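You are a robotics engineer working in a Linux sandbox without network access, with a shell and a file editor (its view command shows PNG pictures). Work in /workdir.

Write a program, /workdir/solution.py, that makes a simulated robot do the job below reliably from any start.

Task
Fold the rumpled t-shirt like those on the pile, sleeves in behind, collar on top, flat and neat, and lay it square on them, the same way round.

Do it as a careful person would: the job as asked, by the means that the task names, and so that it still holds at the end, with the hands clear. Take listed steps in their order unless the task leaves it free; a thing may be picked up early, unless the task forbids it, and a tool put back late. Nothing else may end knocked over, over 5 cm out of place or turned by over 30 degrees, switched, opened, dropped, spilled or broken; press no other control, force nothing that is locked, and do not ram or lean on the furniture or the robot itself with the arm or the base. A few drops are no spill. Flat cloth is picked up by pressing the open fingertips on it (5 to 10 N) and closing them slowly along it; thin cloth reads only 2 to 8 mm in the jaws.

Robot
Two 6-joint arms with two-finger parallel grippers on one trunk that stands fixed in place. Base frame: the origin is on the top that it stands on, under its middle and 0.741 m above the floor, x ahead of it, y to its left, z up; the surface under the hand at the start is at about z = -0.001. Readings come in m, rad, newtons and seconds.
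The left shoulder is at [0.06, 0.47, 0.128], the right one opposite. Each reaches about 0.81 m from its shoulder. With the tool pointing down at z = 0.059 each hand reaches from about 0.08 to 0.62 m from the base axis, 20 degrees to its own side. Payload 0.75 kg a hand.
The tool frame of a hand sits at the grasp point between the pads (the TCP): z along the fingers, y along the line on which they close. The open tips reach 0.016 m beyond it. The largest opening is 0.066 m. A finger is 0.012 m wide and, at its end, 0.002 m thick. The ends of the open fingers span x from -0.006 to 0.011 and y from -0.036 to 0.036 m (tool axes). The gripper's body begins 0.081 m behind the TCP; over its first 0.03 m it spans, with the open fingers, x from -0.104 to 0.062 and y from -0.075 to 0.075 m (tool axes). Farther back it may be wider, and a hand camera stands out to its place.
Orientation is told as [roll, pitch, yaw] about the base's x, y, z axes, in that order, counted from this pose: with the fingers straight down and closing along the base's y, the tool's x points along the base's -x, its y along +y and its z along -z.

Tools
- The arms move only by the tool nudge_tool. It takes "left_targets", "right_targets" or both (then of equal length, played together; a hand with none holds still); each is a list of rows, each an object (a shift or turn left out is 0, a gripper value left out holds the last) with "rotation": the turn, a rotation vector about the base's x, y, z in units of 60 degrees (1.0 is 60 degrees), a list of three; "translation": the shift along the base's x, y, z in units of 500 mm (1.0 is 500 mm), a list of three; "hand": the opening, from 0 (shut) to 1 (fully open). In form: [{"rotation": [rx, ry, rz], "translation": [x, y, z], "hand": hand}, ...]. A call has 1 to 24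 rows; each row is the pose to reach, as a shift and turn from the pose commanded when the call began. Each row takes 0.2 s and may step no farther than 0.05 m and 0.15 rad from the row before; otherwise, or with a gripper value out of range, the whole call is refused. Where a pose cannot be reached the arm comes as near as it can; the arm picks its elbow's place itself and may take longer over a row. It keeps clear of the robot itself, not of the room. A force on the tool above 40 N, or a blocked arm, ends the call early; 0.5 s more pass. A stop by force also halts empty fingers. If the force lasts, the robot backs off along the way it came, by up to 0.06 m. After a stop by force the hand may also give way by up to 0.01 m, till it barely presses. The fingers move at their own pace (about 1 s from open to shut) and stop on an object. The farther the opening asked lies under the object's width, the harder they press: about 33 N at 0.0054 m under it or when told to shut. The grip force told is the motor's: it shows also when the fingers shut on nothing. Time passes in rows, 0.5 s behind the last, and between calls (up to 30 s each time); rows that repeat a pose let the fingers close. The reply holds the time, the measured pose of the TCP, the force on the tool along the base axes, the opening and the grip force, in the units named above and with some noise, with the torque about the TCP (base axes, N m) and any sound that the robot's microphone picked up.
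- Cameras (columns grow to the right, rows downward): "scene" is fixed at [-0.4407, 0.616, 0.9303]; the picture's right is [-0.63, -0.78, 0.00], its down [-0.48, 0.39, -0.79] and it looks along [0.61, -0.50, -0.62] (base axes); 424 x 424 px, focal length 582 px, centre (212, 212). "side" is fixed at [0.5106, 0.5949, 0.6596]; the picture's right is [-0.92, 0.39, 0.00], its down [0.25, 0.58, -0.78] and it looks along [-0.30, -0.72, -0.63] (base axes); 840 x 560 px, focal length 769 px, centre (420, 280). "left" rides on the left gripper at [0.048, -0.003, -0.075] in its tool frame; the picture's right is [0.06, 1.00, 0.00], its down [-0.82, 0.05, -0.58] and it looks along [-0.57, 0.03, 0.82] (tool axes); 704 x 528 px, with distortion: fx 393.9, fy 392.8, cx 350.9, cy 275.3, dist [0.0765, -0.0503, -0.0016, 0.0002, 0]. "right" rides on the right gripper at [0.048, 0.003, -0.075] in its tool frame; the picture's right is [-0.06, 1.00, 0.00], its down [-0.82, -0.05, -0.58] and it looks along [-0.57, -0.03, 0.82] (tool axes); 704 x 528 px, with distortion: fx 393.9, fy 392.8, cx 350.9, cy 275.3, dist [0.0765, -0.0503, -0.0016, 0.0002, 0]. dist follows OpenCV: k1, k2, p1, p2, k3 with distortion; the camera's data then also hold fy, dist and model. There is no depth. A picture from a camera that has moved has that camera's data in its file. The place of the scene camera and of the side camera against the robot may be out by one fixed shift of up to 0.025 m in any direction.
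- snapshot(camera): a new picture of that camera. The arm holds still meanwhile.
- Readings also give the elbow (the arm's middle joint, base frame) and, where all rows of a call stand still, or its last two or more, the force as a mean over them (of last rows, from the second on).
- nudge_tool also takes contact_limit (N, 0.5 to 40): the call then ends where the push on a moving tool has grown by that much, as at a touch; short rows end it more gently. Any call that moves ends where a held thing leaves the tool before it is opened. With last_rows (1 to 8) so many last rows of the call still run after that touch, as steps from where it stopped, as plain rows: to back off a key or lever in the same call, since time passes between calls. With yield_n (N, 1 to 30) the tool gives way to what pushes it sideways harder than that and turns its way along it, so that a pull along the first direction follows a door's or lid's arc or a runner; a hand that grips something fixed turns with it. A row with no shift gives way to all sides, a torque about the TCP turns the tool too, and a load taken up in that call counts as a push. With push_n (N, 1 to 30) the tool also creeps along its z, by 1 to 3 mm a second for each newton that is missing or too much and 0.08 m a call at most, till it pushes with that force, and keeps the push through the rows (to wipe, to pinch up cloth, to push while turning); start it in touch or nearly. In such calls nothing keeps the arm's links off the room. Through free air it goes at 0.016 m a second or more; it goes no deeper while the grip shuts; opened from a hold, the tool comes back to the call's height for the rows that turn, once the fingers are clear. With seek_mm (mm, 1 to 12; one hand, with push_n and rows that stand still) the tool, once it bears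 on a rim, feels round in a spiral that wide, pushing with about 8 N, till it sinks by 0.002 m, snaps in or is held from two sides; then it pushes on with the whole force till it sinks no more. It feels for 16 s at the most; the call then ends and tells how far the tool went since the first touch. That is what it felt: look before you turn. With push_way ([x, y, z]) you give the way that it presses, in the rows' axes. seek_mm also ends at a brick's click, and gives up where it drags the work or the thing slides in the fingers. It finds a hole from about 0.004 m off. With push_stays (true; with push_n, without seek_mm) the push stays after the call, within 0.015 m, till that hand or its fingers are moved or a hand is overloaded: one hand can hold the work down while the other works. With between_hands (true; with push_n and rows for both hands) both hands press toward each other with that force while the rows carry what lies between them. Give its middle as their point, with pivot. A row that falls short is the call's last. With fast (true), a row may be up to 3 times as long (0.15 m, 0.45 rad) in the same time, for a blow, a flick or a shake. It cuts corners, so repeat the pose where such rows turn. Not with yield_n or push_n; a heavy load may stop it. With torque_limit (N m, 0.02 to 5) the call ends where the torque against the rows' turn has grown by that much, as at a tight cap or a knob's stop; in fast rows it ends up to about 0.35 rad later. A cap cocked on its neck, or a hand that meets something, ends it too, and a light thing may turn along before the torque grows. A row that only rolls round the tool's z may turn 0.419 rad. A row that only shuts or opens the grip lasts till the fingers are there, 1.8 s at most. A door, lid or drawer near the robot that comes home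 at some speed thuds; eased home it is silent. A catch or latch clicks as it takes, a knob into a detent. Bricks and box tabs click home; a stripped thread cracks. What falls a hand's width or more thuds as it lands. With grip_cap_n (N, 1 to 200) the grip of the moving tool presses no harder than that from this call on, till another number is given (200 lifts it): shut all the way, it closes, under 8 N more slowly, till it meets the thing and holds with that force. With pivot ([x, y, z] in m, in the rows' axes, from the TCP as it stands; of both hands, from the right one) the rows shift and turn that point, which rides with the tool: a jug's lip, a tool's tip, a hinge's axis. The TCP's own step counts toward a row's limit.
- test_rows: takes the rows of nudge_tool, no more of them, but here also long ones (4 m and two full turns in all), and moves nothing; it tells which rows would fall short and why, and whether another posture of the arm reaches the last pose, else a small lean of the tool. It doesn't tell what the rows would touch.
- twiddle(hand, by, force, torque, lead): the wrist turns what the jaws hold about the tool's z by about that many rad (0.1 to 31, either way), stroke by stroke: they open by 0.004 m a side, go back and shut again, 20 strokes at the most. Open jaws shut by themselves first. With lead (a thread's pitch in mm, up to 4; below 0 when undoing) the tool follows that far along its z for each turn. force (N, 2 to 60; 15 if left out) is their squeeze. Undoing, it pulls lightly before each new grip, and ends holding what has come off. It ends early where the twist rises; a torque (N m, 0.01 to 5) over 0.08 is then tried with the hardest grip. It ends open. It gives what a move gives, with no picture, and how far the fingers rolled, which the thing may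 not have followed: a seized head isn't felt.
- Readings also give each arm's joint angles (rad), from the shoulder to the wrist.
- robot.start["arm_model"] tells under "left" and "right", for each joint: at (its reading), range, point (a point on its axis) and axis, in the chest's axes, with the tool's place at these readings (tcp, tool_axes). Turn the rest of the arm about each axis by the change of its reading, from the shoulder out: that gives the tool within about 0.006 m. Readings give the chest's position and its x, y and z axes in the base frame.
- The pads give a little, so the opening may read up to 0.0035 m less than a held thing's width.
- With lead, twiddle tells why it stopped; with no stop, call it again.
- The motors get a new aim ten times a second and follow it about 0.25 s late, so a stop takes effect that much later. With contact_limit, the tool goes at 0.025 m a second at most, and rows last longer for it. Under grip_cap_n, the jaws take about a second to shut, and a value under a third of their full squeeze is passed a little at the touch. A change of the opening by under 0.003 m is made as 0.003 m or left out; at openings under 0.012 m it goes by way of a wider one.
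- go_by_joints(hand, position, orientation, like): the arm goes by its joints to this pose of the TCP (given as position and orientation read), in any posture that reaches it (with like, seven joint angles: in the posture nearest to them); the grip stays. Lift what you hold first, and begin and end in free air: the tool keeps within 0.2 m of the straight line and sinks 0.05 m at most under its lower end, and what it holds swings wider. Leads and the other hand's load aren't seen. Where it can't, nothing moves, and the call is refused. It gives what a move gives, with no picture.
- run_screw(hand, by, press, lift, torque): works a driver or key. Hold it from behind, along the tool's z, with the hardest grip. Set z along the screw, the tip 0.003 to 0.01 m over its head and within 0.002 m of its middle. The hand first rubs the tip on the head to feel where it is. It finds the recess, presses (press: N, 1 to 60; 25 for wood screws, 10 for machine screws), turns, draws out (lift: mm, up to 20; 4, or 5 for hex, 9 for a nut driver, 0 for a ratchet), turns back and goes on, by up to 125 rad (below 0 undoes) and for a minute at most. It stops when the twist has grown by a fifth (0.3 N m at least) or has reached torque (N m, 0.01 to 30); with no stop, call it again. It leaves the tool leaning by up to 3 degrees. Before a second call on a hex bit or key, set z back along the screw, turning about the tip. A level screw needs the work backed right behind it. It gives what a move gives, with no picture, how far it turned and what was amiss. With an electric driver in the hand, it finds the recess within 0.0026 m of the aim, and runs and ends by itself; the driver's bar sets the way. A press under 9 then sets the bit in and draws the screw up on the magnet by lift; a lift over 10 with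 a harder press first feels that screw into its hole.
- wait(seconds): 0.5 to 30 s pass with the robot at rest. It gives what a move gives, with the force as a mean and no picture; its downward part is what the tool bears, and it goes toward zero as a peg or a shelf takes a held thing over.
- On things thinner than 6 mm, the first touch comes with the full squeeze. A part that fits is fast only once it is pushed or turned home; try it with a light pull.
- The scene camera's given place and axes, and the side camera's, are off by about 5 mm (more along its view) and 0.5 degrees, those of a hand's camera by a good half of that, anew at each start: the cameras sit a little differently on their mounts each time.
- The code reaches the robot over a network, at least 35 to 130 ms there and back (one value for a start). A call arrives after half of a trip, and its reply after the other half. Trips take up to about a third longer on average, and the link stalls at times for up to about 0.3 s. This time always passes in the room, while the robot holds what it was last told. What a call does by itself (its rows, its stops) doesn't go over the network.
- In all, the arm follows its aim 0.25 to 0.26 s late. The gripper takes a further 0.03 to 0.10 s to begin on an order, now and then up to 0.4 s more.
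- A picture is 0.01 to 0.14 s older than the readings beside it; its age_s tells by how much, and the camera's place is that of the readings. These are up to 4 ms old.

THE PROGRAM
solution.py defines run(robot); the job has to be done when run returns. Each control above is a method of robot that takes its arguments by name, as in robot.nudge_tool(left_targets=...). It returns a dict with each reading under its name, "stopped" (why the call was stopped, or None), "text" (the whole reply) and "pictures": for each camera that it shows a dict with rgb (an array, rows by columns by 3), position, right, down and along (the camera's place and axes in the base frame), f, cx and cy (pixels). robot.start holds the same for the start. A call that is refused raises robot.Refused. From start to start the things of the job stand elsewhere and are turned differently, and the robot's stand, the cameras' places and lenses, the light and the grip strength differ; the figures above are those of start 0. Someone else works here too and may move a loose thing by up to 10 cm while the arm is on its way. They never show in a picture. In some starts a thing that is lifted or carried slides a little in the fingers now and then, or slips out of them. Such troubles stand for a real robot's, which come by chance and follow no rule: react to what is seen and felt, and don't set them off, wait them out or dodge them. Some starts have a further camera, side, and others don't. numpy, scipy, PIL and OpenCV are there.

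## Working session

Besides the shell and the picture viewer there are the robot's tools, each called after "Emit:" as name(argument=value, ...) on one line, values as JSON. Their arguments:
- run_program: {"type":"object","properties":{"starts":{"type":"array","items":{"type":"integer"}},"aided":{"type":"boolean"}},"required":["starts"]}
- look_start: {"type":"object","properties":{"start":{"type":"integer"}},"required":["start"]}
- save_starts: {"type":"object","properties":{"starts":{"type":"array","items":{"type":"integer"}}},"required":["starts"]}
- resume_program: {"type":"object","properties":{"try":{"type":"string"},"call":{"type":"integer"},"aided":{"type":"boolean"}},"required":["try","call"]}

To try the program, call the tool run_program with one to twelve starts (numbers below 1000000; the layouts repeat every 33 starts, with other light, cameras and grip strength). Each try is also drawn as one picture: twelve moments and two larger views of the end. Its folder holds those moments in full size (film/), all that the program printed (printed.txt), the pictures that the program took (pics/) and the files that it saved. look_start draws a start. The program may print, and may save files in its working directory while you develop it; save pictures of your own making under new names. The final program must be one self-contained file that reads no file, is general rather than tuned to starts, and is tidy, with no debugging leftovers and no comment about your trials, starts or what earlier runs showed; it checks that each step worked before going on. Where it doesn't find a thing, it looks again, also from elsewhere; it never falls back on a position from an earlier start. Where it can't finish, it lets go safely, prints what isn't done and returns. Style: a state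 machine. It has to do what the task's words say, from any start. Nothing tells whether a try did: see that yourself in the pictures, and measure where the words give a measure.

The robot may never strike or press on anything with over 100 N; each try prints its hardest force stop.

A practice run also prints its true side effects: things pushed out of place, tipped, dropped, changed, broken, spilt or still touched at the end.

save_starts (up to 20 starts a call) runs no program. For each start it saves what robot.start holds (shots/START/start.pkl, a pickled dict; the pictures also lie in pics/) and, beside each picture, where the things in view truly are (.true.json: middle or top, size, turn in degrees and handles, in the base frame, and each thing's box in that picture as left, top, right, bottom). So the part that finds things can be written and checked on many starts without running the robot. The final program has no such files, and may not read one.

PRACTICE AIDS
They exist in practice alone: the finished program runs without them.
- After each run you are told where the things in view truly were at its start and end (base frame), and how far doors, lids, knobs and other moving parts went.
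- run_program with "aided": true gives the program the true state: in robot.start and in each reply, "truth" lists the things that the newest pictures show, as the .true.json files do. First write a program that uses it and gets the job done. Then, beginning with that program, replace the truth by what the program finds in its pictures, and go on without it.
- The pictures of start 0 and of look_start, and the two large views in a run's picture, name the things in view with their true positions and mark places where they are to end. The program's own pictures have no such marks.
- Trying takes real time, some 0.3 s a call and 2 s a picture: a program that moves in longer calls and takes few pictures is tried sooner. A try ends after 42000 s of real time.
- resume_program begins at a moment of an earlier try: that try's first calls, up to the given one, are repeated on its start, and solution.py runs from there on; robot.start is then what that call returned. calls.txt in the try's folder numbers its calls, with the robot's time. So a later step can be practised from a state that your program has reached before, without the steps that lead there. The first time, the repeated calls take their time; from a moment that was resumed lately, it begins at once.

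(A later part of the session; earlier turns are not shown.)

```bash
cd /workdir; cat src/i_job.py
```

```text
# ---------------------------------------------------------------- the job

MAX_MOVES = 95
MAX_TROUBLES_IN_A_ROW = 10
LAST_NEW_TRY = 50
BOWS = (0.0, 0.07, 0.14)
# A fold comes to lie this much farther in than the line about which the hand swings.
CREASE_SLIP = 0.008
# A sleeve with a rolled cuff stays up to this much short, however it is pulled.
MOST_SLACK = 0.05


class Memory:
    """What is known of the shirt from the last moves."""

    def __init__(self):
        self.ends = None          # two spots about which it lies
        self.held = []            # where its corners were let go, each with the sleeve that it is taken for (1: left)
        self.lowest = None        # where its lowest point came to lie, if it hung by an unknown spot
        self.spreads = 0          # moves with both hands since it was last hung up
        self.collar_way = None    # the direction of the collar, once it is doubled
        self.site = None          # where it is to be folded
        self.relays = 0           # how often it was lifted and laid again since it was doubled
        self.tugs = []            # the sleeves that were pulled since it was last laid
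        self.folded_sides = []


class Job(Eyes):
    """The state machine. Each state returns the next one, or None at the end."""

    def __init__(self, robot):
        super().__init__(robot)
        self.memory = Memory()
        self.sites = self.sight = self.match = self.fold = None
        self.side = 1
        self.moves = self.hangs = 0
        self.troubles = []
        self.doubted = False
        self.chance = np.random.default_rng(0)

    def work(self):
        state = self.find_things
        state = DEV.first_state(self) or state  #DEV
        while state is not None and self.moves < MAX_MOVES and len(self.troubles) < MAX_TROUBLES_IN_A_ROW:
            DEV.log('STATE', state.__name__)  #DEV
            try:
                state = state()
            except (Trouble, self.robot.Refused) as trouble:
                DEV.log('TROUBLE', trouble)  #DEV
                self.troubles.append(str(trouble))
                self.moves += 1
                state = self.recover
            if DEV.enough(self): break  #DEV
        if state is not None:
            self.give_up()

    def give_up(self):
        print("Not done: the t-shirt does not lie neatly folded on the pile.", *self.troubles[-1:])
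        with suppress(Trouble, self.robot.Refused):
            self.withdraw()

    # -------- states that look

    def find_things(self):
        views = self.survey()
        if self.room.pile is None:
            raise Trouble("the pile is not to be seen")
        self.rate_sites()
        self.memory.ends = Sight(views, self.room).ends()
        return self.inspect

    def rate_sites(self):
        self.sites = Sites(self.arms, self.room)
        # The hands never change sides, so the way that the pile's collar points settles who takes which side.
        self.side = 1 if self.room.pile.up[0] < 0 else -1

    def search(self):
        """Look over the whole table; a shirt that is not there may have fallen on the pile."""
        views = self.overview()
        try:
            self.memory.ends = Sight(views, self.room).ends()
        except Trouble:
            return self.check_pile
        return self.inspect

    def inspect(self):
        memory = self.memory
        ends, memory.ends = memory.ends, None
        if ends is None:
            return self.search
        self.sight = self.look(ends, 0.005 + 0.004 * len(memory.folded_sides))
        memory.ends = self.sight.ends()
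        DEV.mark(self, 'inspect', self.sight.views, job=DEV.job(self))  #DEV
        return self.follow_pile if pile_is_gone(self.sight.views, self.room.pile) else self.judge

    def follow_pile(self):
        if self.measure_pile():
            self.rate_sites()
            self.sight = Sight(self.sight.views, self.room, self.sight.height)
        return self.judge

    def judge(self):
        if self.memory.collar_way is None:
            return self.judge_open
        self.fold = Folded(self.sight, self.memory.collar_way)
        self.memory.collar_way = self.fold.frame.up
        return self.judge_sides if self.memory.folded_sides else self.judge_half

    def judge_open(self):
        memory, match = self.memory, Match(self.sight)
        self.match = match
        DEV.log('match', round(match.score * 1e4), round(match.lead * 1e4), round(match.seam_length, 2), round(match.spill, 3), match.face_up, [s is not None for s in match.sleeves + match.waist])  #DEV
        laid_by_sleeves = sum(match.frame.local(place)[1] > WAIST for place, _ in memory.held) == 2
        if match.seam_length > 0.08 and match.spill < 0.06 and (match.lead > 0.005 or laid_by_sleeves):
            match.face_up = match.face_up or match.shows_nape(self.sight)
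            if match.face_up and match.spill < 0.03 and all(grip is not None for grip in match.waist):
                return self.halve
        elif match.sure and len(memory.held) != 1:
            # Where the print may be covered, the sleeves are taken for the same ones as before.
            match.face_up |= all(sleeve * match.frame.local(place)[0] > 0 for place, sleeve in memory.held)
        elif memory.lowest is not None:
            return self.hang_by_lowest
        else:
            return self.spread if memory.held and memory.spreads < 3 else self.hang
        return self.straighten if all(match.sleeves) and memory.spreads < 4 else self.hang_by_sleeve

    def judge_half(self):
        fold, memory = self.fold, self.memory
        collar = [fold.length_at(s * 0.045) for s in (1, -1)]
        slack = max(fold.slack(s) for s in (1, -1))
        DEV.log('half', np.array([fold.width, *collar]), *[fold.frame.local(fold.sleeve(s).tip) for s in (1, -1)])  #DEV
        if abs(fold.width - 2 * ARMPIT[0]) > 0.03 or max(collar) > PACKET_LENGTH + 0.022:
            return self.start_over
        if min(collar) < PACKET_LENGTH - 0.017:
            return self.relay
        if slack < (0.012, 0.014, 0.02, 0.03, MOST_SLACK)[len(memory.tugs)]:
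            return self.fold_side
        return self.tug if len(memory.tugs) < 4 else self.relay

    def judge_sides(self):
        fold, sides = self.fold, self.memory.folded_sides
        edges = np.array([[fold.edge_at(s, v) for v in (0.03, 0.07, 0.11, 0.15, 0.18)] for s in (1, -1)])
        DEV.log('sides', np.array([fold.width, fold.length]), *edges)  #DEV
        if len(sides) == 1:
            return self.fold_side if abs(fold.width - ARMPIT[0] - PACKET_WIDTH / 2) < 0.02 else self.start_over
        return self.stack if abs(edges.max(1).sum() - PACKET_WIDTH) < 0.03 else self.start_over

    def check_pile(self):
        self.memory, self.sight = Memory(), None
        views = self.look_at_pile()
        stack = Stack(views, self.room.pile)
        DEV.mark(self, 'end', views, job=DEV.job(self))  #DEV
        if stack.bare:
            raise Trouble("the shirt is not to be seen")
        flaw, words = stack.worst_flaw()
        # A result close to the limits is done again, but less readily the longer the job has taken.
        good_enough = np.interp(self.moves, [15, LAST_NEW_TRY], [0.85, 1.05])
        if DEV.force(): return self.unstack  #DEV
        if flaw > good_enough and self.moves < LAST_NEW_TRY:
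            return self.unstack
        print(f"Not done well: the t-shirt lies on the pile, but {words}." if flaw > 1 else "The t-shirt lies folded on the pile.")
        return None

    # -------- states that move the shirt

    def start_over(self):
        self.memory = Memory()
        return self.hang

    def unstack(self):
        """Lift the shirt off the pile by one side, so that the other sleeve falls out; after a miss, by any spot."""
        pile = self.room.pile
        spots = self.chance.uniform(-0.07, 0.07, (2, 2)) if self.misses else [(0.06, 0.02), (-0.06, 0.02)]
        places = sorted((Frame(pile.centre, pile.up)(*spot) for spot in spots), key=lambda place: -norm(place))
        return self.hang_by([Corner(place, unit(pile.centre - place), 180) for place in places], None)

    def hang(self):
        """Lift the shirt by the corner that looks most like a sleeve's tip; a guess that failed once is not trusted."""
        sight, luck = self.sight, 0.004 * min(self.hangs, 3) + 0.02 * (self.misses // 2)
        if not sight.corners:
            return self.check_pile
        return self.hang_by(sorted(sight.corners, key=lambda corner: luck * self.chance.random() + min(
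            sight.flap_bend(corner), 0.0003 * (corner.angle - 60))), None if self.hangs else 1)

    def hang_by_lowest(self):
        """Whatever the shirt hung by, its lowest point was a true corner."""
        return self.hang_by(sorted(self.sight.corners, key=lambda corner: norm(corner.tip - self.memory.lowest)), 1)

    def hang_by_sleeve(self):
        """The shirt is made out, but it lies on its face, or out of reach, or only one sleeve shows."""
        for corner, sleeve in zip(self.match.named_sleeves(), (1, -1)):
            if corner and self.misses < 3:
                return self.hang_by([corner] + self.sight.corners, sleeve)
        return self.hang

    def hang_by(self, corners, sleeve):
        for corner in corners[:4]:
            centre = (self.sight or self.room.pile).centre
            site = self.perform(({arm: hanging(corner, centre, site, bow)}, site, cost + 3 * bow)
                                for bow in BOWS[:2] for arm in self.arms
                                for site, cost in self.sites.for_strip(arm.side, -self.side * (sleeve or 1)))
            if site:
                self.hangs += 1
                self.note_strip(site, sleeve)
                return self.inspect
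        raise Trouble("no corner of the shirt is in reach")

    def note_strip(self, site, sleeve):
        self.memory = Memory()
        self.memory.ends = [site(0, 0.12), site(0, 0.37)]
        if sleeve:
            self.memory.held = [(site.origin, sleeve)]
        else:
            self.memory.lowest = site(0, 1.3 * DIAGONAL)

    def spread(self):
        """Stretch the shirt between a corner that was held and a far one."""
        memory, sight = self.memory, self.sight
        leads = [(sight.corner_near(place, 0.06), sleeve) for place, sleeve in memory.held]
        pairs = [(lead, sleeve, other) for lead, sleeve in leads if lead for other in sight.corners
                 if norm(other.tip - lead.tip) > 0.3 and all(norm(other.tip - place) > 0.05 for place, _ in memory.held)]

        def promise(pair):
            lead, sleeve, other = pair
            line = other.tip - lead.tip
            beside_collar = len(leads) == 1 and sleeve * line @ across(sight.centre - lead.tip) > 0
            return min(norm(line), 0.45) - 0.001 * other.angle + 0.02 * beside_collar

        for lead, sleeve, other in sorted(pairs, key=promise, reverse=True)[:3]:
            if norm(lead.grip - other.grip) > 0.34 and self.spread_by([lead, other][::sleeve], 0.4):
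                return self.inspect
        return self.hang

    def spread_by(self, sleeves, least_width):
        """Lay the shirt by the corners taken for its left and its right sleeve, as seen from the front."""
        corners, memory = sleeves[::-self.side], self.memory
        if Sites.crossing(corners[0].grip, corners[1].grip) > 3:
            return None
        width = np.clip(norm(sleeves[0].grip - sleeves[1].grip) + 0.015, least_width, 0.48)
        site = self.perform((dict(zip(self.arms, spreading(corners, width, self.sight.centre, site, self.side, bow))),
                             site, cost + 3 * bow) for bow in BOWS for site, cost in self.sites.for_spread(self.side))
        if site:
            memory.held = [(site(-s * (width / 2 + 0.01), 0), s) for s in (1, -1)]
            memory.ends = [site(s * 0.12, 0.12) for s in (1, -1)]
            memory.spreads += 1
        return site

    def straighten(self):
        """Both sleeves show, but the shirt does not lie straight: lay it again by them."""
        return self.inspect if self.spread_by(self.match.named_sleeves(), SPAN) else self.hang_by_sleeve

    def halve(self):
        return self.double(np.array(self.match.waist[::-self.side]), 0.0) or self.hang_by_sleeve

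    def relay(self):
        """Let the doubled shirt hang once more, so that its collar and sleeves fall out."""
        self.memory.relays += 1
        if self.memory.relays > 2:
            return self.start_over
        grips = np.array([self.fold.frame(s * self.side * (self.fold.width / 2 - 0.014), 0.01) for s in (1, -1)])
        return self.double(grips, -0.2) or self.start_over

    def double(self, grips, tilt):
        """Lay the shirt doubled; if it can be done, a little aside from its site, to leave room for the first tug."""
        def options():
            for bow in BOWS:
                for site, cost in self.folding_sites(self.sites):
                    away = -np.sign(site.local(self.room.pile.centre)[0]) * across(site.up)
                    body = site(*spaced([(0.21, 0.11), (0.16, 0), (-0.16, 0), (-0.21, 0.11), (-0.16, 0.2), (0.16, 0.2)]).T)
                    aside = Frame(site.origin + self.sites.leeway(body, away, 0.035) * away, site.up)
                    yield dict(zip(self.arms, halving(grips, tilt, aside, self.side, bow))), site, cost + 3 * bow

        site = self.perform(options())
        if site is None:
            return None
        self.memory.site, self.memory.collar_way, self.memory.tugs = site, site.up, []
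        self.memory.ends = [site(s * 0.12, 0.11) for s in (1, -1)]
        return self.inspect

    @lru_cache(None)
    def folding_sites(self, sites):
        """The sites for folding, rated also by how well the packet can be taken from there to the pile."""
        rated = []
        for site, cost in sites.for_folding(self.side):
            holds = stacking(Frame(site(0, -0.015), site.up), (PACKET_WIDTH, PACKET_LENGTH), self.room.pile, self.side, 0.03)
            rated.append((site, cost + 0.25 * min(effort(self.plan(dict(zip(self.arms, holds)))), 20)))
        return sorted(rated, key=lambda entry: entry[1])

    def tug(self):
        """Pull the sleeves in turn, beginning with the one that shows well and has room."""
        fold, memory = self.fold, self.memory
        shifts = {}
        for side in (1, -1):
            tip = fold.sleeve(side).tip
            u, v = fold.frame.local(tip)
            direction = unit(fold.frame(u, (v + FLAT_SLEEVE[1]) / 2) - fold.frame(0, 0.105))
            to_site = FLAT_SLEEVE[0] - side * memory.site.local(tip)[0]
            wanted = np.clip(fold.slack(side) + 2 * fold.slack(-side) + 0.015, to_site, to_site + 0.04)
            shifts[side] = self.sites.pull(self.sight.outline, tip, direction, np.clip(wanted, 0.02, 0.095))
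        first = -memory.tugs[-1] if memory.tugs else max(shifts, key=lambda s: norm(shifts[s]) - 0.7 * fold.slack(s))
        for side in (first, -first):
            if norm(shifts[side]) > 0.012 and self.perform(
                    ({arm: tugging(fold.sleeve(side), shifts[side])}, True, 0) for arm in self.arms):
                memory.tugs.append(side)
                memory.ends = [end + 0.7 * shifts[side] for end in memory.ends]
                return self.inspect
        return self.fold_side if max(fold.slack(1), fold.slack(-1)) < MOST_SLACK else self.relay

    def fold_side(self):
        fold, done = self.fold, self.memory.folded_sides
        sides, crease = (1, -1), PACKET_WIDTH / 2
        if done:
            sides, crease = [-done[0]], PACKET_WIDTH - np.mean([fold.edge_at(done[0], v) for v in (0.05, 0.1, 0.15)])
        side = self.perform(({arm: side_folding(fold, side, crease + CREASE_SLIP, len(done) + 1)}, side, 0)
                            for side in sides for arm in self.arms)
        if side is None:
            return self.start_over
        done.append(side)
        self.memory.ends = [fold.frame(*spot) for spot in (((side * 0.05, 0.11), (-side * 0.13, 0.11)),
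                                                          ((-side * 0.03, 0.04), (-side * 0.03, 0.18)))[len(done) - 1]]
        return self.inspect

    def stack(self):
        if not self.measure_pile():
            raise Trouble("the pile is not to be seen")
        pile, size = self.room.pile, (self.fold.width, self.fold.length)
        options = ((dict(zip(self.arms, stacking(self.fold.frame, size, pile, self.side, bow, spare))), True, 3 * bow + 1000 * spare)
                   for spare in (0, 0.006, 0.012, 0.02) for bow in BOWS)
        return self.check_pile if self.perform(options, opening=0.03) else self.start_over

    def recover(self):
        """Free the hands and look anew; after several troubles in a row, trust nothing that was known of the shirt."""
        self.withdraw()
        if len(self.troubles) > 3:
            self.memory = Memory()
        return self.inspect if self.sites else self.find_things

    # -------- one move

    def perform(self, options, opening=0.02):
        """Do the easiest of some (holds, result, cost). Returns its result, or None if none is in reach."""
        plan, result, least = None, None, np.inf
        for holds, outcome, cost in options:
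            candidate = self.plan(holds) if cost + 0.3 < least else None
            if cost + effort(candidate) < least:
                plan, result, least = candidate, outcome, cost + effort(candidate)
        DEV.plan(plan, least)  #DEV
        if plan is None:
            return None
        arms = [reach.arm for reach in plan]
        self.hover(plan)
        self.doubted = self.sight and not self.doubted and not all(self.still_lies(self.sight, reach) for reach in plan)
        if self.doubted:
            raise Trouble("the shirt has been moved")
        if not self.pinch(plan):
            raise Trouble("a pinch caught no cloth")
        if not self.carry(plan):
            self.memory = Memory()
            self.set_down(arms)
            raise Trouble("the cloth slipped, or an arm was stopped")
        self.let_go(arms, opening)
        self.rest(self.arms)
        self.moves += 1
        self.troubles = []
        return result

    def set_down(self, arms):
        """Lay the shirt on the table with a hand that still has it."""
        holding = [arm for arm in arms if self.holding([arm]) and arm.pose[0][2] > 0.06]
        if not holding:
            return
        arm = holding[0]
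        self.let_go([self.other(arm)])
        self.rest([self.other(arm)])
        for site, _ in self.sites.for_strip(arm.side, -self.side):
            backwards = spaced([(*site(0, v), z) for v, z, _ in stroke(DIAGONAL - 0.01, 0.04, 0)[:SETTLING_ROWS - 2:-1]])
            plan = self.plan({arm: twisted(heading(site.up), backwards)})
            if plan:
                self.travel({arm: plan[0].joints[-1]}, hand=0.0)
                self.play({arm: [(q, 0.0) for q in plan[0].joints[:0:-1]]})
                self.note_strip(site, None)
                return


@DEV.guard  #DEV
def run(robot):
    Job(robot).work()
```

```bash
cd /workdir; cat src/d_hands.py src/h_tracks.py
```

```text
# ---------------------------------------------------------------- pinching and carrying

HOVER = 0.075
NEARLY_TOUCHING = 0.008
PRESS = 5
THINNEST_GRIP = 0.0008
SAG = 0.022
# The hand may lean from the attitude asked for: a lattice of further splay and tilt.
LEANS = 0.2 * np.array([[i + j / 2, j * 0.866] for i in range(-12, 13) for j in range(-12, 13)])
LEANS = np.array(sorted(LEANS[norm(LEANS) < 1.9], key=norm))
NEXT_LEANS = norm(LEANS[:, None] - LEANS).argsort(1)[:, :7]
PINCH_LEANS = (LEANS[:, 1] == 0) & (norm(LEANS) < 0.85)


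class Hold:
    """A pinch and the way that it is carried.

    `track` has rows of the fingertips' x, y and height over the table, of their turn about the vertical,
    of their tilt, which swings them towards the heading `inward`, and of their splay, which swings them to the
    right of it. Its first row is the pinch. The fingers close along `inward` turned by `twist`.
    `stiffness` tells how much splay and tilt matter on the way, `cost` how much worse this hold is than others.
    `deeper` tells how each row moves if the pinch is shifted into the cloth; by default it turns with the hand."""

    def __init__(self, inward, track, twist=0.0, cost=0.0, opening=0.03, deeper=None, stiffness=(0.02, 0.02)):
        self.inward, self.twist, self.cost, self.opening, self.stiffness = inward, twist, cost, opening, stiffness
        self.track = np.pad(np.asarray(track, float), ((0, 0), (0, 6 - len(track[0]))))
        self.deeper = way(inward + self.track[:, 3]) if deeper is None else deeper

    def adapt(self, room, misses):
        """After misses, take a bigger bite with the outer finger lower. Keep the fingertips from straddling a plate's edge."""
        self.opening += 0.008 * min(misses, 2)
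        self.track[0, 4] = self.track[0, 4] or 0.25 * (misses % 2)
        tips = self.track[0, :2] + np.outer([0.5, -0.5], self.opening * way(self.inward + self.twist))
        for depth, aside in product(0.004 * np.arange(min(misses, 3), 9), (0, 1, -1)):
            shifts = depth * (np.cos(aside) * self.deeper + np.sin(aside) * across(self.deeper))
            steps = room.off_plates(tips + shifts[0])
            if steps.min() > 0.012 or steps.max() < -0.005:
                self.track[:, :2] += shifts
                self.cost += 50 * depth
                return
        self.cost += 3


def twisted(inward, track, slack=1.0, **details):
    """The choice of holds whose fingers close up to `slack` off the heading `inward`."""
    return [Hold(inward, track, twist, 0.5 * abs(twist), **details) for twist in slack * np.linspace(-1, 1, 5)]


def crowding(gap):
    return (np.maximum(0.025 - gap, 0) / 0.02) ** 2


def postures(arm, tips, axes, room):
    """For fingertips and tool axes: the joints, the arm's spheres, and the strain, infinite where impossible."""
    rise = 0.0085 * abs(axes[..., 2, 0]) + SAG * norm(tips[..., :2] - arm.shoulder[:2]) ** 2
    q, reached = arm.solve(tips - axes @ [0.004, 0, TIP] + rise[..., None] * UP, axes)
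    reached &= norm(tips[..., :2]) > POST_FOOT + 0.015
    spheres, strain = np.zeros(reached.shape + (len(ARM_RADII), 3), np.float32), np.full(reached.shape, np.inf)
    spheres[reached] = arm.spheres(q[reached])
    gap = room.gap_to(spheres[reached])
    stretched = (np.maximum([0.78, 0.4] - q[reached][:, [2, 4]], 0) / 0.25) ** 2
    strain[reached] = np.where(gap > 0, crowding(gap) + stretched.sum(1), np.inf)
    return q, spheres, strain


class Reach:
    """One arm's way of doing a hold, with the hand rolled by a given angle."""

    def __init__(self, arm, hold, roll, room):
        self.arm, self.hold, self.room = arm, hold, room
        track = np.vstack([hold.track[:1], hold.track])
        track[:2, 2] += [HOVER, NEARLY_TOUCHING + hold.opening / 2 * abs(np.sin(track[0, 4]))]
        track[:2, 2] += (PILE_HEIGHT + 0.008) * (room.pile.outside(track[0, :2]) < 0)
        track[:, 2] += PLATE_HEIGHT * (room.off_plates(track[:, :2]) < 0.015)
        self.tips = track[:, :3] + room.table * UP
        self.angles, self.roll = track[:, 3:] + [hold.inward, 0, 0], roll
        self.leaning = np.array([(0, 0), (2, 2)] + [hold.stiffness] * (len(track) - 3) + [(0.7, 1)]) @ LEANS.T ** 2
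        strain = self.lattice(slice(2), PINCH_LEANS)[2].max(0) + self.leaning[1, PINCH_LEANS]
        self.pinch_cost = hold.cost + strain.min()
        self.choices = None

    def postures(self, tips, angles, leans):
        turn, tilt, splay = np.moveaxis(angles, -1, 0)
        axes = tool_axes(turn, tilt + leans[..., 1]) @ rot_z(-self.hold.twist) @ rot_x(splay + leans[..., 0])
        return postures(self.arm, tips, axes @ rot_z(self.roll), self.room)

    def lattice(self, rows, leans):
        return self.postures(self.tips[rows, None], self.angles[rows, None], LEANS[leans])

    def route(self, other=None):
        """Choose a lean for each row, clear of the other arm's spheres if given. Returns the cost."""
        self.choices = self.choices or self.lattice(slice(None), slice(None))
        q, spheres, strain = self.choices
        cost = 0.3 * strain + self.leaning
        if other is not None:
            rows, leans = np.nonzero(np.isfinite(cost))
            cost[rows, leans] += 0.3 * crowding(gap_between(spheres[rows, leans], other[rows]) - 0.005)
        total, steps = np.where(PINCH_LEANS, cost[0] + cost[1] + 0.7 * strain[1], np.inf), []
        for row in range(2, len(cost)):
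            jump = abs(q[row, :, None] - q[row - 1, NEXT_LEANS]).max(-1)
            options = total[NEXT_LEANS] + np.where(jump < 1.0, 0.3 * jump ** 2, np.inf)
            steps.append(NEXT_LEANS[np.arange(len(LEANS)), options.argmin(1)])
            total = options.min(1) + cost[row]
        self.cost = self.hold.cost + total.min()
        picks = [total.argmin()]
        for step in steps[::-1]:
            picks.insert(0, step[picks[0]])
        rough = LEANS[picks[:1] + picks]
        for width in (2.0, 1.0, 0.1):
            leans = ndimage.gaussian_filter1d(rough, width, axis=0, mode="nearest")
            leans[:2] = rough[:2]
            self.leans = leans  #DEV
            self.joints, self.spheres, smooth = self.postures(self.tips, self.angles, leans)
            if smooth.max() < strain[np.arange(1, len(cost)), picks].max() + 0.4:
                break
        return self.cost


def reaches(arm, holds, room):
    """An arm's ways of doing one of some holds, the best first."""
    ways = [Reach(arm, hold, roll, room) for hold in holds for roll in (np.pi / 2, -np.pi / 2)]
    return sorted((reach for reach in ways if reach.pinch_cost < np.inf), key=lambda reach: reach.pinch_cost)


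def best_route(ways, other=None):
    best = None
    for reach in ways:
        if best is not None and reach.pinch_cost + 0.5 * (best.cost - best.pinch_cost) > best.cost + 0.01:
            break
        if reach.route(other) < (np.inf if best is None else best.cost):
            best = reach
    return best


class Hands(Mover):
    """Pinches cloth and carries it along planned tracks."""

    misses = 0

    def plan(self, choices):
        """Reaches for one arm or for both, given each one's choice of holds; None if there are none."""
        for hold in sum(choices.values(), []):
            hold.adapt(self.room, self.misses)
        ways = [reaches(arm, holds, self.room) for arm, holds in choices.items()]
        if not all(ways):
            return None
        if len(ways) == 1:
            reach = best_route(ways[0])
            return reach and [reach]
        ways.sort(key=lambda found: -found[0].pinch_cost)
        last = best_route(ways[0])
        for turn in (1, 0, 1, 0):
            reach = last and best_route(ways[turn], last.spheres)
            if reach and gap_between(reach.spheres, last.spheres).min() > (0.012 if turn else 0.002):
                return [reach, last]
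            last = reach
        return None

    def hover(self, plan):
        self.rest([arm for arm in self.arms if arm not in [reach.arm for reach in plan]])
        self.travel({r.arm: r.joints[0] for r in plan}, hand=plan[0].hold.opening / FULL_OPENING)

    def pinch(self, plan):
        """Press the fingertips on the cloth, more firmly after a miss, and shut them. Tells whether every hand has cloth."""
        arms = [reach.arm for reach in plan]
        self.play({r.arm: [(r.joints[0] + f * (r.joints[1] - r.joints[0]), r.arm.hand) for f in (0.45, 0.75, 0.9, 1)]
                   for r in plan})
        self.play({r.arm: [(r.joints[1], r.arm.hand)] * 7 for r in plan},
                  push_n=PRESS + 2 * min(self.misses, 2), push_way=[0, 0, -1])
        DEV.shots(self, arms)  #DEV
        self.play({arm: [(arm.joints, 0.0)] for arm in arms})
        # Jaws that meet a thick bunch squeeze only gently, till they are shut a second time from nearly closed.
        weak = [arm for arm in arms if self.reply[arm.name + "_finger_force"] < 13 and self.opening(arm) < 0.0055]
        for hand in (0.09, 0.0) if weak else ():
            self.play({arm: [(arm.joints, hand)] for arm in weak})
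        DEV.log('pinch', len(weak), [self.opening(arm) for arm in arms])  #DEV
        self.misses = 0 if self.holding(arms) else self.misses + 1
        return not self.misses

    def holding(self, arms):
        return all(self.opening(arm) > THINNEST_GRIP for arm in arms)

    def carry(self, plan):
        """Follow the tracks. Tells whether the cloth is still held at their end."""
        arrived = self.play({r.arm: [(q, 0.0) for q in r.joints[2:]] for r in plan})
        return arrived and self.holding([r.arm for r in plan])

    def let_go(self, arms, opening=0.02):
        hand = opening / FULL_OPENING
        paths = {}
        for arm in arms:
            place, axes = arm.pose
            paths[arm] = [(arm.joints, hand)]
            for back, rise in ((0.02, 0.0), (0.04, 0.005), (0.05, 0.04)):
                q = arm.inverse(place + rise * UP - back * axes[:, 2], axes)
                clear = q is not None and self.room.clearance(arm, q) > -0.005
                paths[arm].append((q if clear else paths[arm][-1][0], hand))
        self.play(paths)

    def withdraw(self):
        """Open the hands, and take them up and away."""
        busy = [arm for arm in self.arms if arm.hand < 1]
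        if busy:
            self.let_go(busy, 0.03)
        self.rest(self.arms)


def effort(plan):
    return np.inf if plan is None else sum(reach.cost for reach in plan)


def spaced(corners, step=0.04):
    """Rows along a polyline of tracks' states."""
    corners = np.asarray(corners, float)
    rows = [corners[0]]
    for a, b in zip(corners, corners[1:]):
        count = int(np.ceil(max(norm((b - a)[:3]) / step, norm((b - a)[3:]) / 0.14, 0.1)))
        rows += [a + k / count * (b - a) for k in range(1, count + 1)]
    return np.array(rows)


# ---------------------------------------------------------------- the moves

# Laying hanging cloth: the hands' share of their way, and their height as a share of the cloth's length.
LAYING = np.array([(0.0, 1.0), (0.25, 0.87), (0.55, 0.64), (0.8, 0.37), (0.94, 0.14), (1.0, 0.0)])
HEADROOM = 0.06
LOW = 0.022
SETTLING_ROWS = 4
FLARE = 0.17
# The sleeves are laid this much towards the waist, which narrows the shoulders; they widen again in the air.
TAPER = 0.016


def stroke(drop, drag, tilt):
    """Rows of distance from the site, height and tilt that lay cloth down taut."""
    share, height = LAYING.T
    rows = np.c_[(drop + drag) * (1 - share), LOW + (drop - LOW) * height, tilt * share]
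    return np.vstack([[drop + drag + 0.03, drop + HEADROOM, 0]] * SETTLING_ROWS + [rows])


def swing_of(line):
    """The angle of the line from the right hand to the left one, zero when the hands are side by side."""
    return wrap(heading(line) - np.pi / 2)


def both_tracks(states, step=0.04, longest=0.78):
    """The left and the right hand's track for states of their middle's x, y, height, swing, tilt and width.

    Where one hand cannot go so far, it stays nearer to its end, and the other one keeps the width."""
    rows = spaced(states, step)
    middle, (height, swing, tilt, width) = rows[:, :2], rows[:, 2:].T
    spots = {hand: middle + hand * width[:, None] / 2 * across(way(swing)) for hand in (1, -1)}
    for hand in spots:
        spots[hand][1:] = within_reach(spots[hand], height, spots[hand][-1], hand, longest)[1:]
        spots[-hand] = spots[hand] + width[:, None] * unit(spots[-hand] - spots[hand])
    turn = swing - swing[0] + wrap(swing_of(spots[1] - spots[-1]) - swing)
    return [np.c_[spots[hand], height, turn, tilt, 0 * tilt] for hand in spots]


def clear_of_post(xy, bow):
    """A spot near `xy` from where hanging cloth passes in front of the post."""
    return np.array([max(xy[0], 0.14) + bow, xy[1]])


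def hanging(corner, centre, site, bow):
    """Lift the shirt by one corner, and lay it as a strip."""
    turn = wrap(heading(site.up) - heading(corner.inward))
    rows = stroke(DIAGONAL - 0.01, 0.04, 0.5)
    track = [(*corner.grip, 0, 0, 0), (*(0.7 * corner.grip + 0.3 * centre), 0.15, 0, 0),
             (*clear_of_post(centre, bow), rows[0, 1] - 0.01, turn, 0)]
    track += [(*site(0, v), z, turn, tilt) for v, z, tilt in rows]
    return twisted(heading(corner.inward), spaced(track))


def lifting(grips, centre, site, side, width, rows, bow, tilt=0.0):
    """Tracks that lift the shirt by the left and the right hand's grip, and lay it by the rows of a stroke."""
    middle, line = grips.mean(0), grips[0] - grips[1]
    first, last = swing_of(line), swing_of(side * across(site.up))
    above = clear_of_post((middle + centre) / 2, bow)
    states = [(*middle, 0, first, tilt, norm(line)), (*(0.7 * middle + 0.3 * above), 0.13, first, 0, norm(line)),
              (*above, rows[0, 1], 0.7 * first + 0.3 * last, 0, width)]
    return both_tracks(states + [(*site(0, v), z, last, slant, width) for v, z, slant in rows])


def spreading(corners, width, centre, site, side, bow):
    """Stretch the shirt between two corners, and lay it."""
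    grips = np.array([corner.grip for corner in corners])
    rows = stroke(np.interp(width, [0.3, 0.42], [0.43, 0.325]), 0.02, 0.3)
    holds = []
    for corner, track, other in zip(corners, lifting(grips, centre, site, side, width, rows, bow), grips[::-1]):
        risen = np.minimum(np.maximum.accumulate(track[:, 2]) / 0.25, 1)
        track[:, 3] += risen * wrap(heading(other - corner.grip) - heading(corner.inward))
        holds.append(twisted(heading(corner.inward), track))
    return holds


def halving(grips, tilt, site, side, bow):
    """Lift the shirt by both ends of its waist, and lay it doubled, the collar's half below."""
    line = grips[0] - grips[1]
    rows = stroke(PACKET_LENGTH, 0.015, -0.8)
    tracks = lifting(grips, grips.mean(0), site, side, max(norm(line), 0.293), rows, bow, tilt)
    return [twisted(heading(side * across(line)), track, 0.4, opening=0.042, deeper=way(heading(s * line) + track[:, 3]))
            for track, s in zip(tracks, (-1, 1))]


def tugging(corner, shift):
    """Slide the shirt along the table by one sleeve, which draws both sleeves out straight."""
    turn = wrap(heading(-shift) - heading(corner.inward))
    track = [(*(corner.grip + share * shift), z, part * turn, part * 0.3)
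             for share, z, part in ((0, 0, 0), (0.15, 0.013, 0.3), (0.5, 0.013, 1), (1, 0.01, 1))]
    return twisted(heading(corner.inward), spaced(track, 0.015), 0.6)


def side_folding(fold, side, crease, layers):
    """Swing one side over by its sleeve, about the line that is `crease` from the middle."""
    u, v = fold.frame.local(fold.sleeve(side).grip)
    # About half of a sleeve's slack comes out on the way.
    slack = max(FLAT_SLEEVE[0] - ARMPIT[0] - 0.015 - (side * u - fold.width / 2), 0)
    radius, low = side * u - crease + slack / 4, 0.025 + 0.005 * layers
    slant = ((FLAT_SLEEVE[1] - v) / 2 - TAPER) / 2
    track = [(*fold.frame(u, v), 0, 0, 0)] + [
        (*fold.frame(u - side * share * radius, v + share * slant), max(height * radius, low), 0, tilt)
        for share, height, tilt in ((0.28, 0.45, -0.07), (0.7, 0.82, -0.2), (1.2, 0.85, -0.4), (1.7, 0.5, -0.58), (2, 0, -0.65))]
    track, inward = spaced(track, 0.03), -side * across(fold.frame.up)
    return twisted(heading(inward), track, 0.4, deeper=np.outer(np.linspace(1, -1, len(track)), inward))


def stacking(start, size, pile, side, bow, spare=0.0):
    """Lift the packet by the corners of its fold, and lay it on the pile with its other face up.

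    The hands keep `spare` farther from each other and from what stands behind the pile."""
    (width, length), inset = size, 0.003
    goal = Frame(pile.centre - (length / 2 - 0.026 - spare) * pile.up, pile.up)
    first, last = swing_of(side * across(start.up)), swing_of(-side * across(goal.up))
    apart, taut, top, low = width - 0.045 + spare, width - 0.033 + spare, length + 0.015, PILE_HEIGHT + 0.04
    lift = ((inset, 0, 0.3), (0.05, 0.09, 0.3), (0.12, 0.16, 0.15), (0.18, 0.2, 0), (0.18, 0.26, 0))
    share, height = LAYING.T
    lay = np.c_[inset + (length + 0.012 - spare) * (1 - share), low + (top - low) * height, -0.3 * share]
    lay = np.vstack([[0.16, 0.29, 0]] + [[lay[0, 0], top + 0.025, 0]] * (SETTLING_ROWS + 3) + [lay])
    states = [(*start(0, v), z, first, slant, apart) for v, z, slant in lift]
    states.append((*clear_of_post((start(0, 0.18) + goal(0, 0.16)) / 2, bow), 0.28, (first + last) / 2, 0, taut))
    states += [(*goal(0, v), z, last, slant, taut) for v, z, slant in lay]

    def hold(track, sign, slant, splay):
        # The packet hangs as wide as it lay if the fingers keep nearly their angle to its edges.
        risen = np.minimum(np.maximum.accumulate(track[:, 2]) / 0.2, 1)
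        more = np.c_[np.zeros((len(track), 3)), slant * risen, 0 * risen, splay + (1 - risen) * (FLARE - slant)]
        return Hold(heading(start.up) - sign * slant, track + sign * more, cost=0.5 * abs(slant - 0.8), opening=0.044,
                    deeper=-sign * across(way(heading(start.up) + track[:, 3])), stiffness=(0.3, 0.08))

    return [[hold(track, sign, slant, splay) for slant in (0.4, 0.8, 1.1) for splay in (0.55, 0.9, 1.25)]
            for track, sign in zip(both_tracks(states, 0.035, 0.8), (side, -side))]
```

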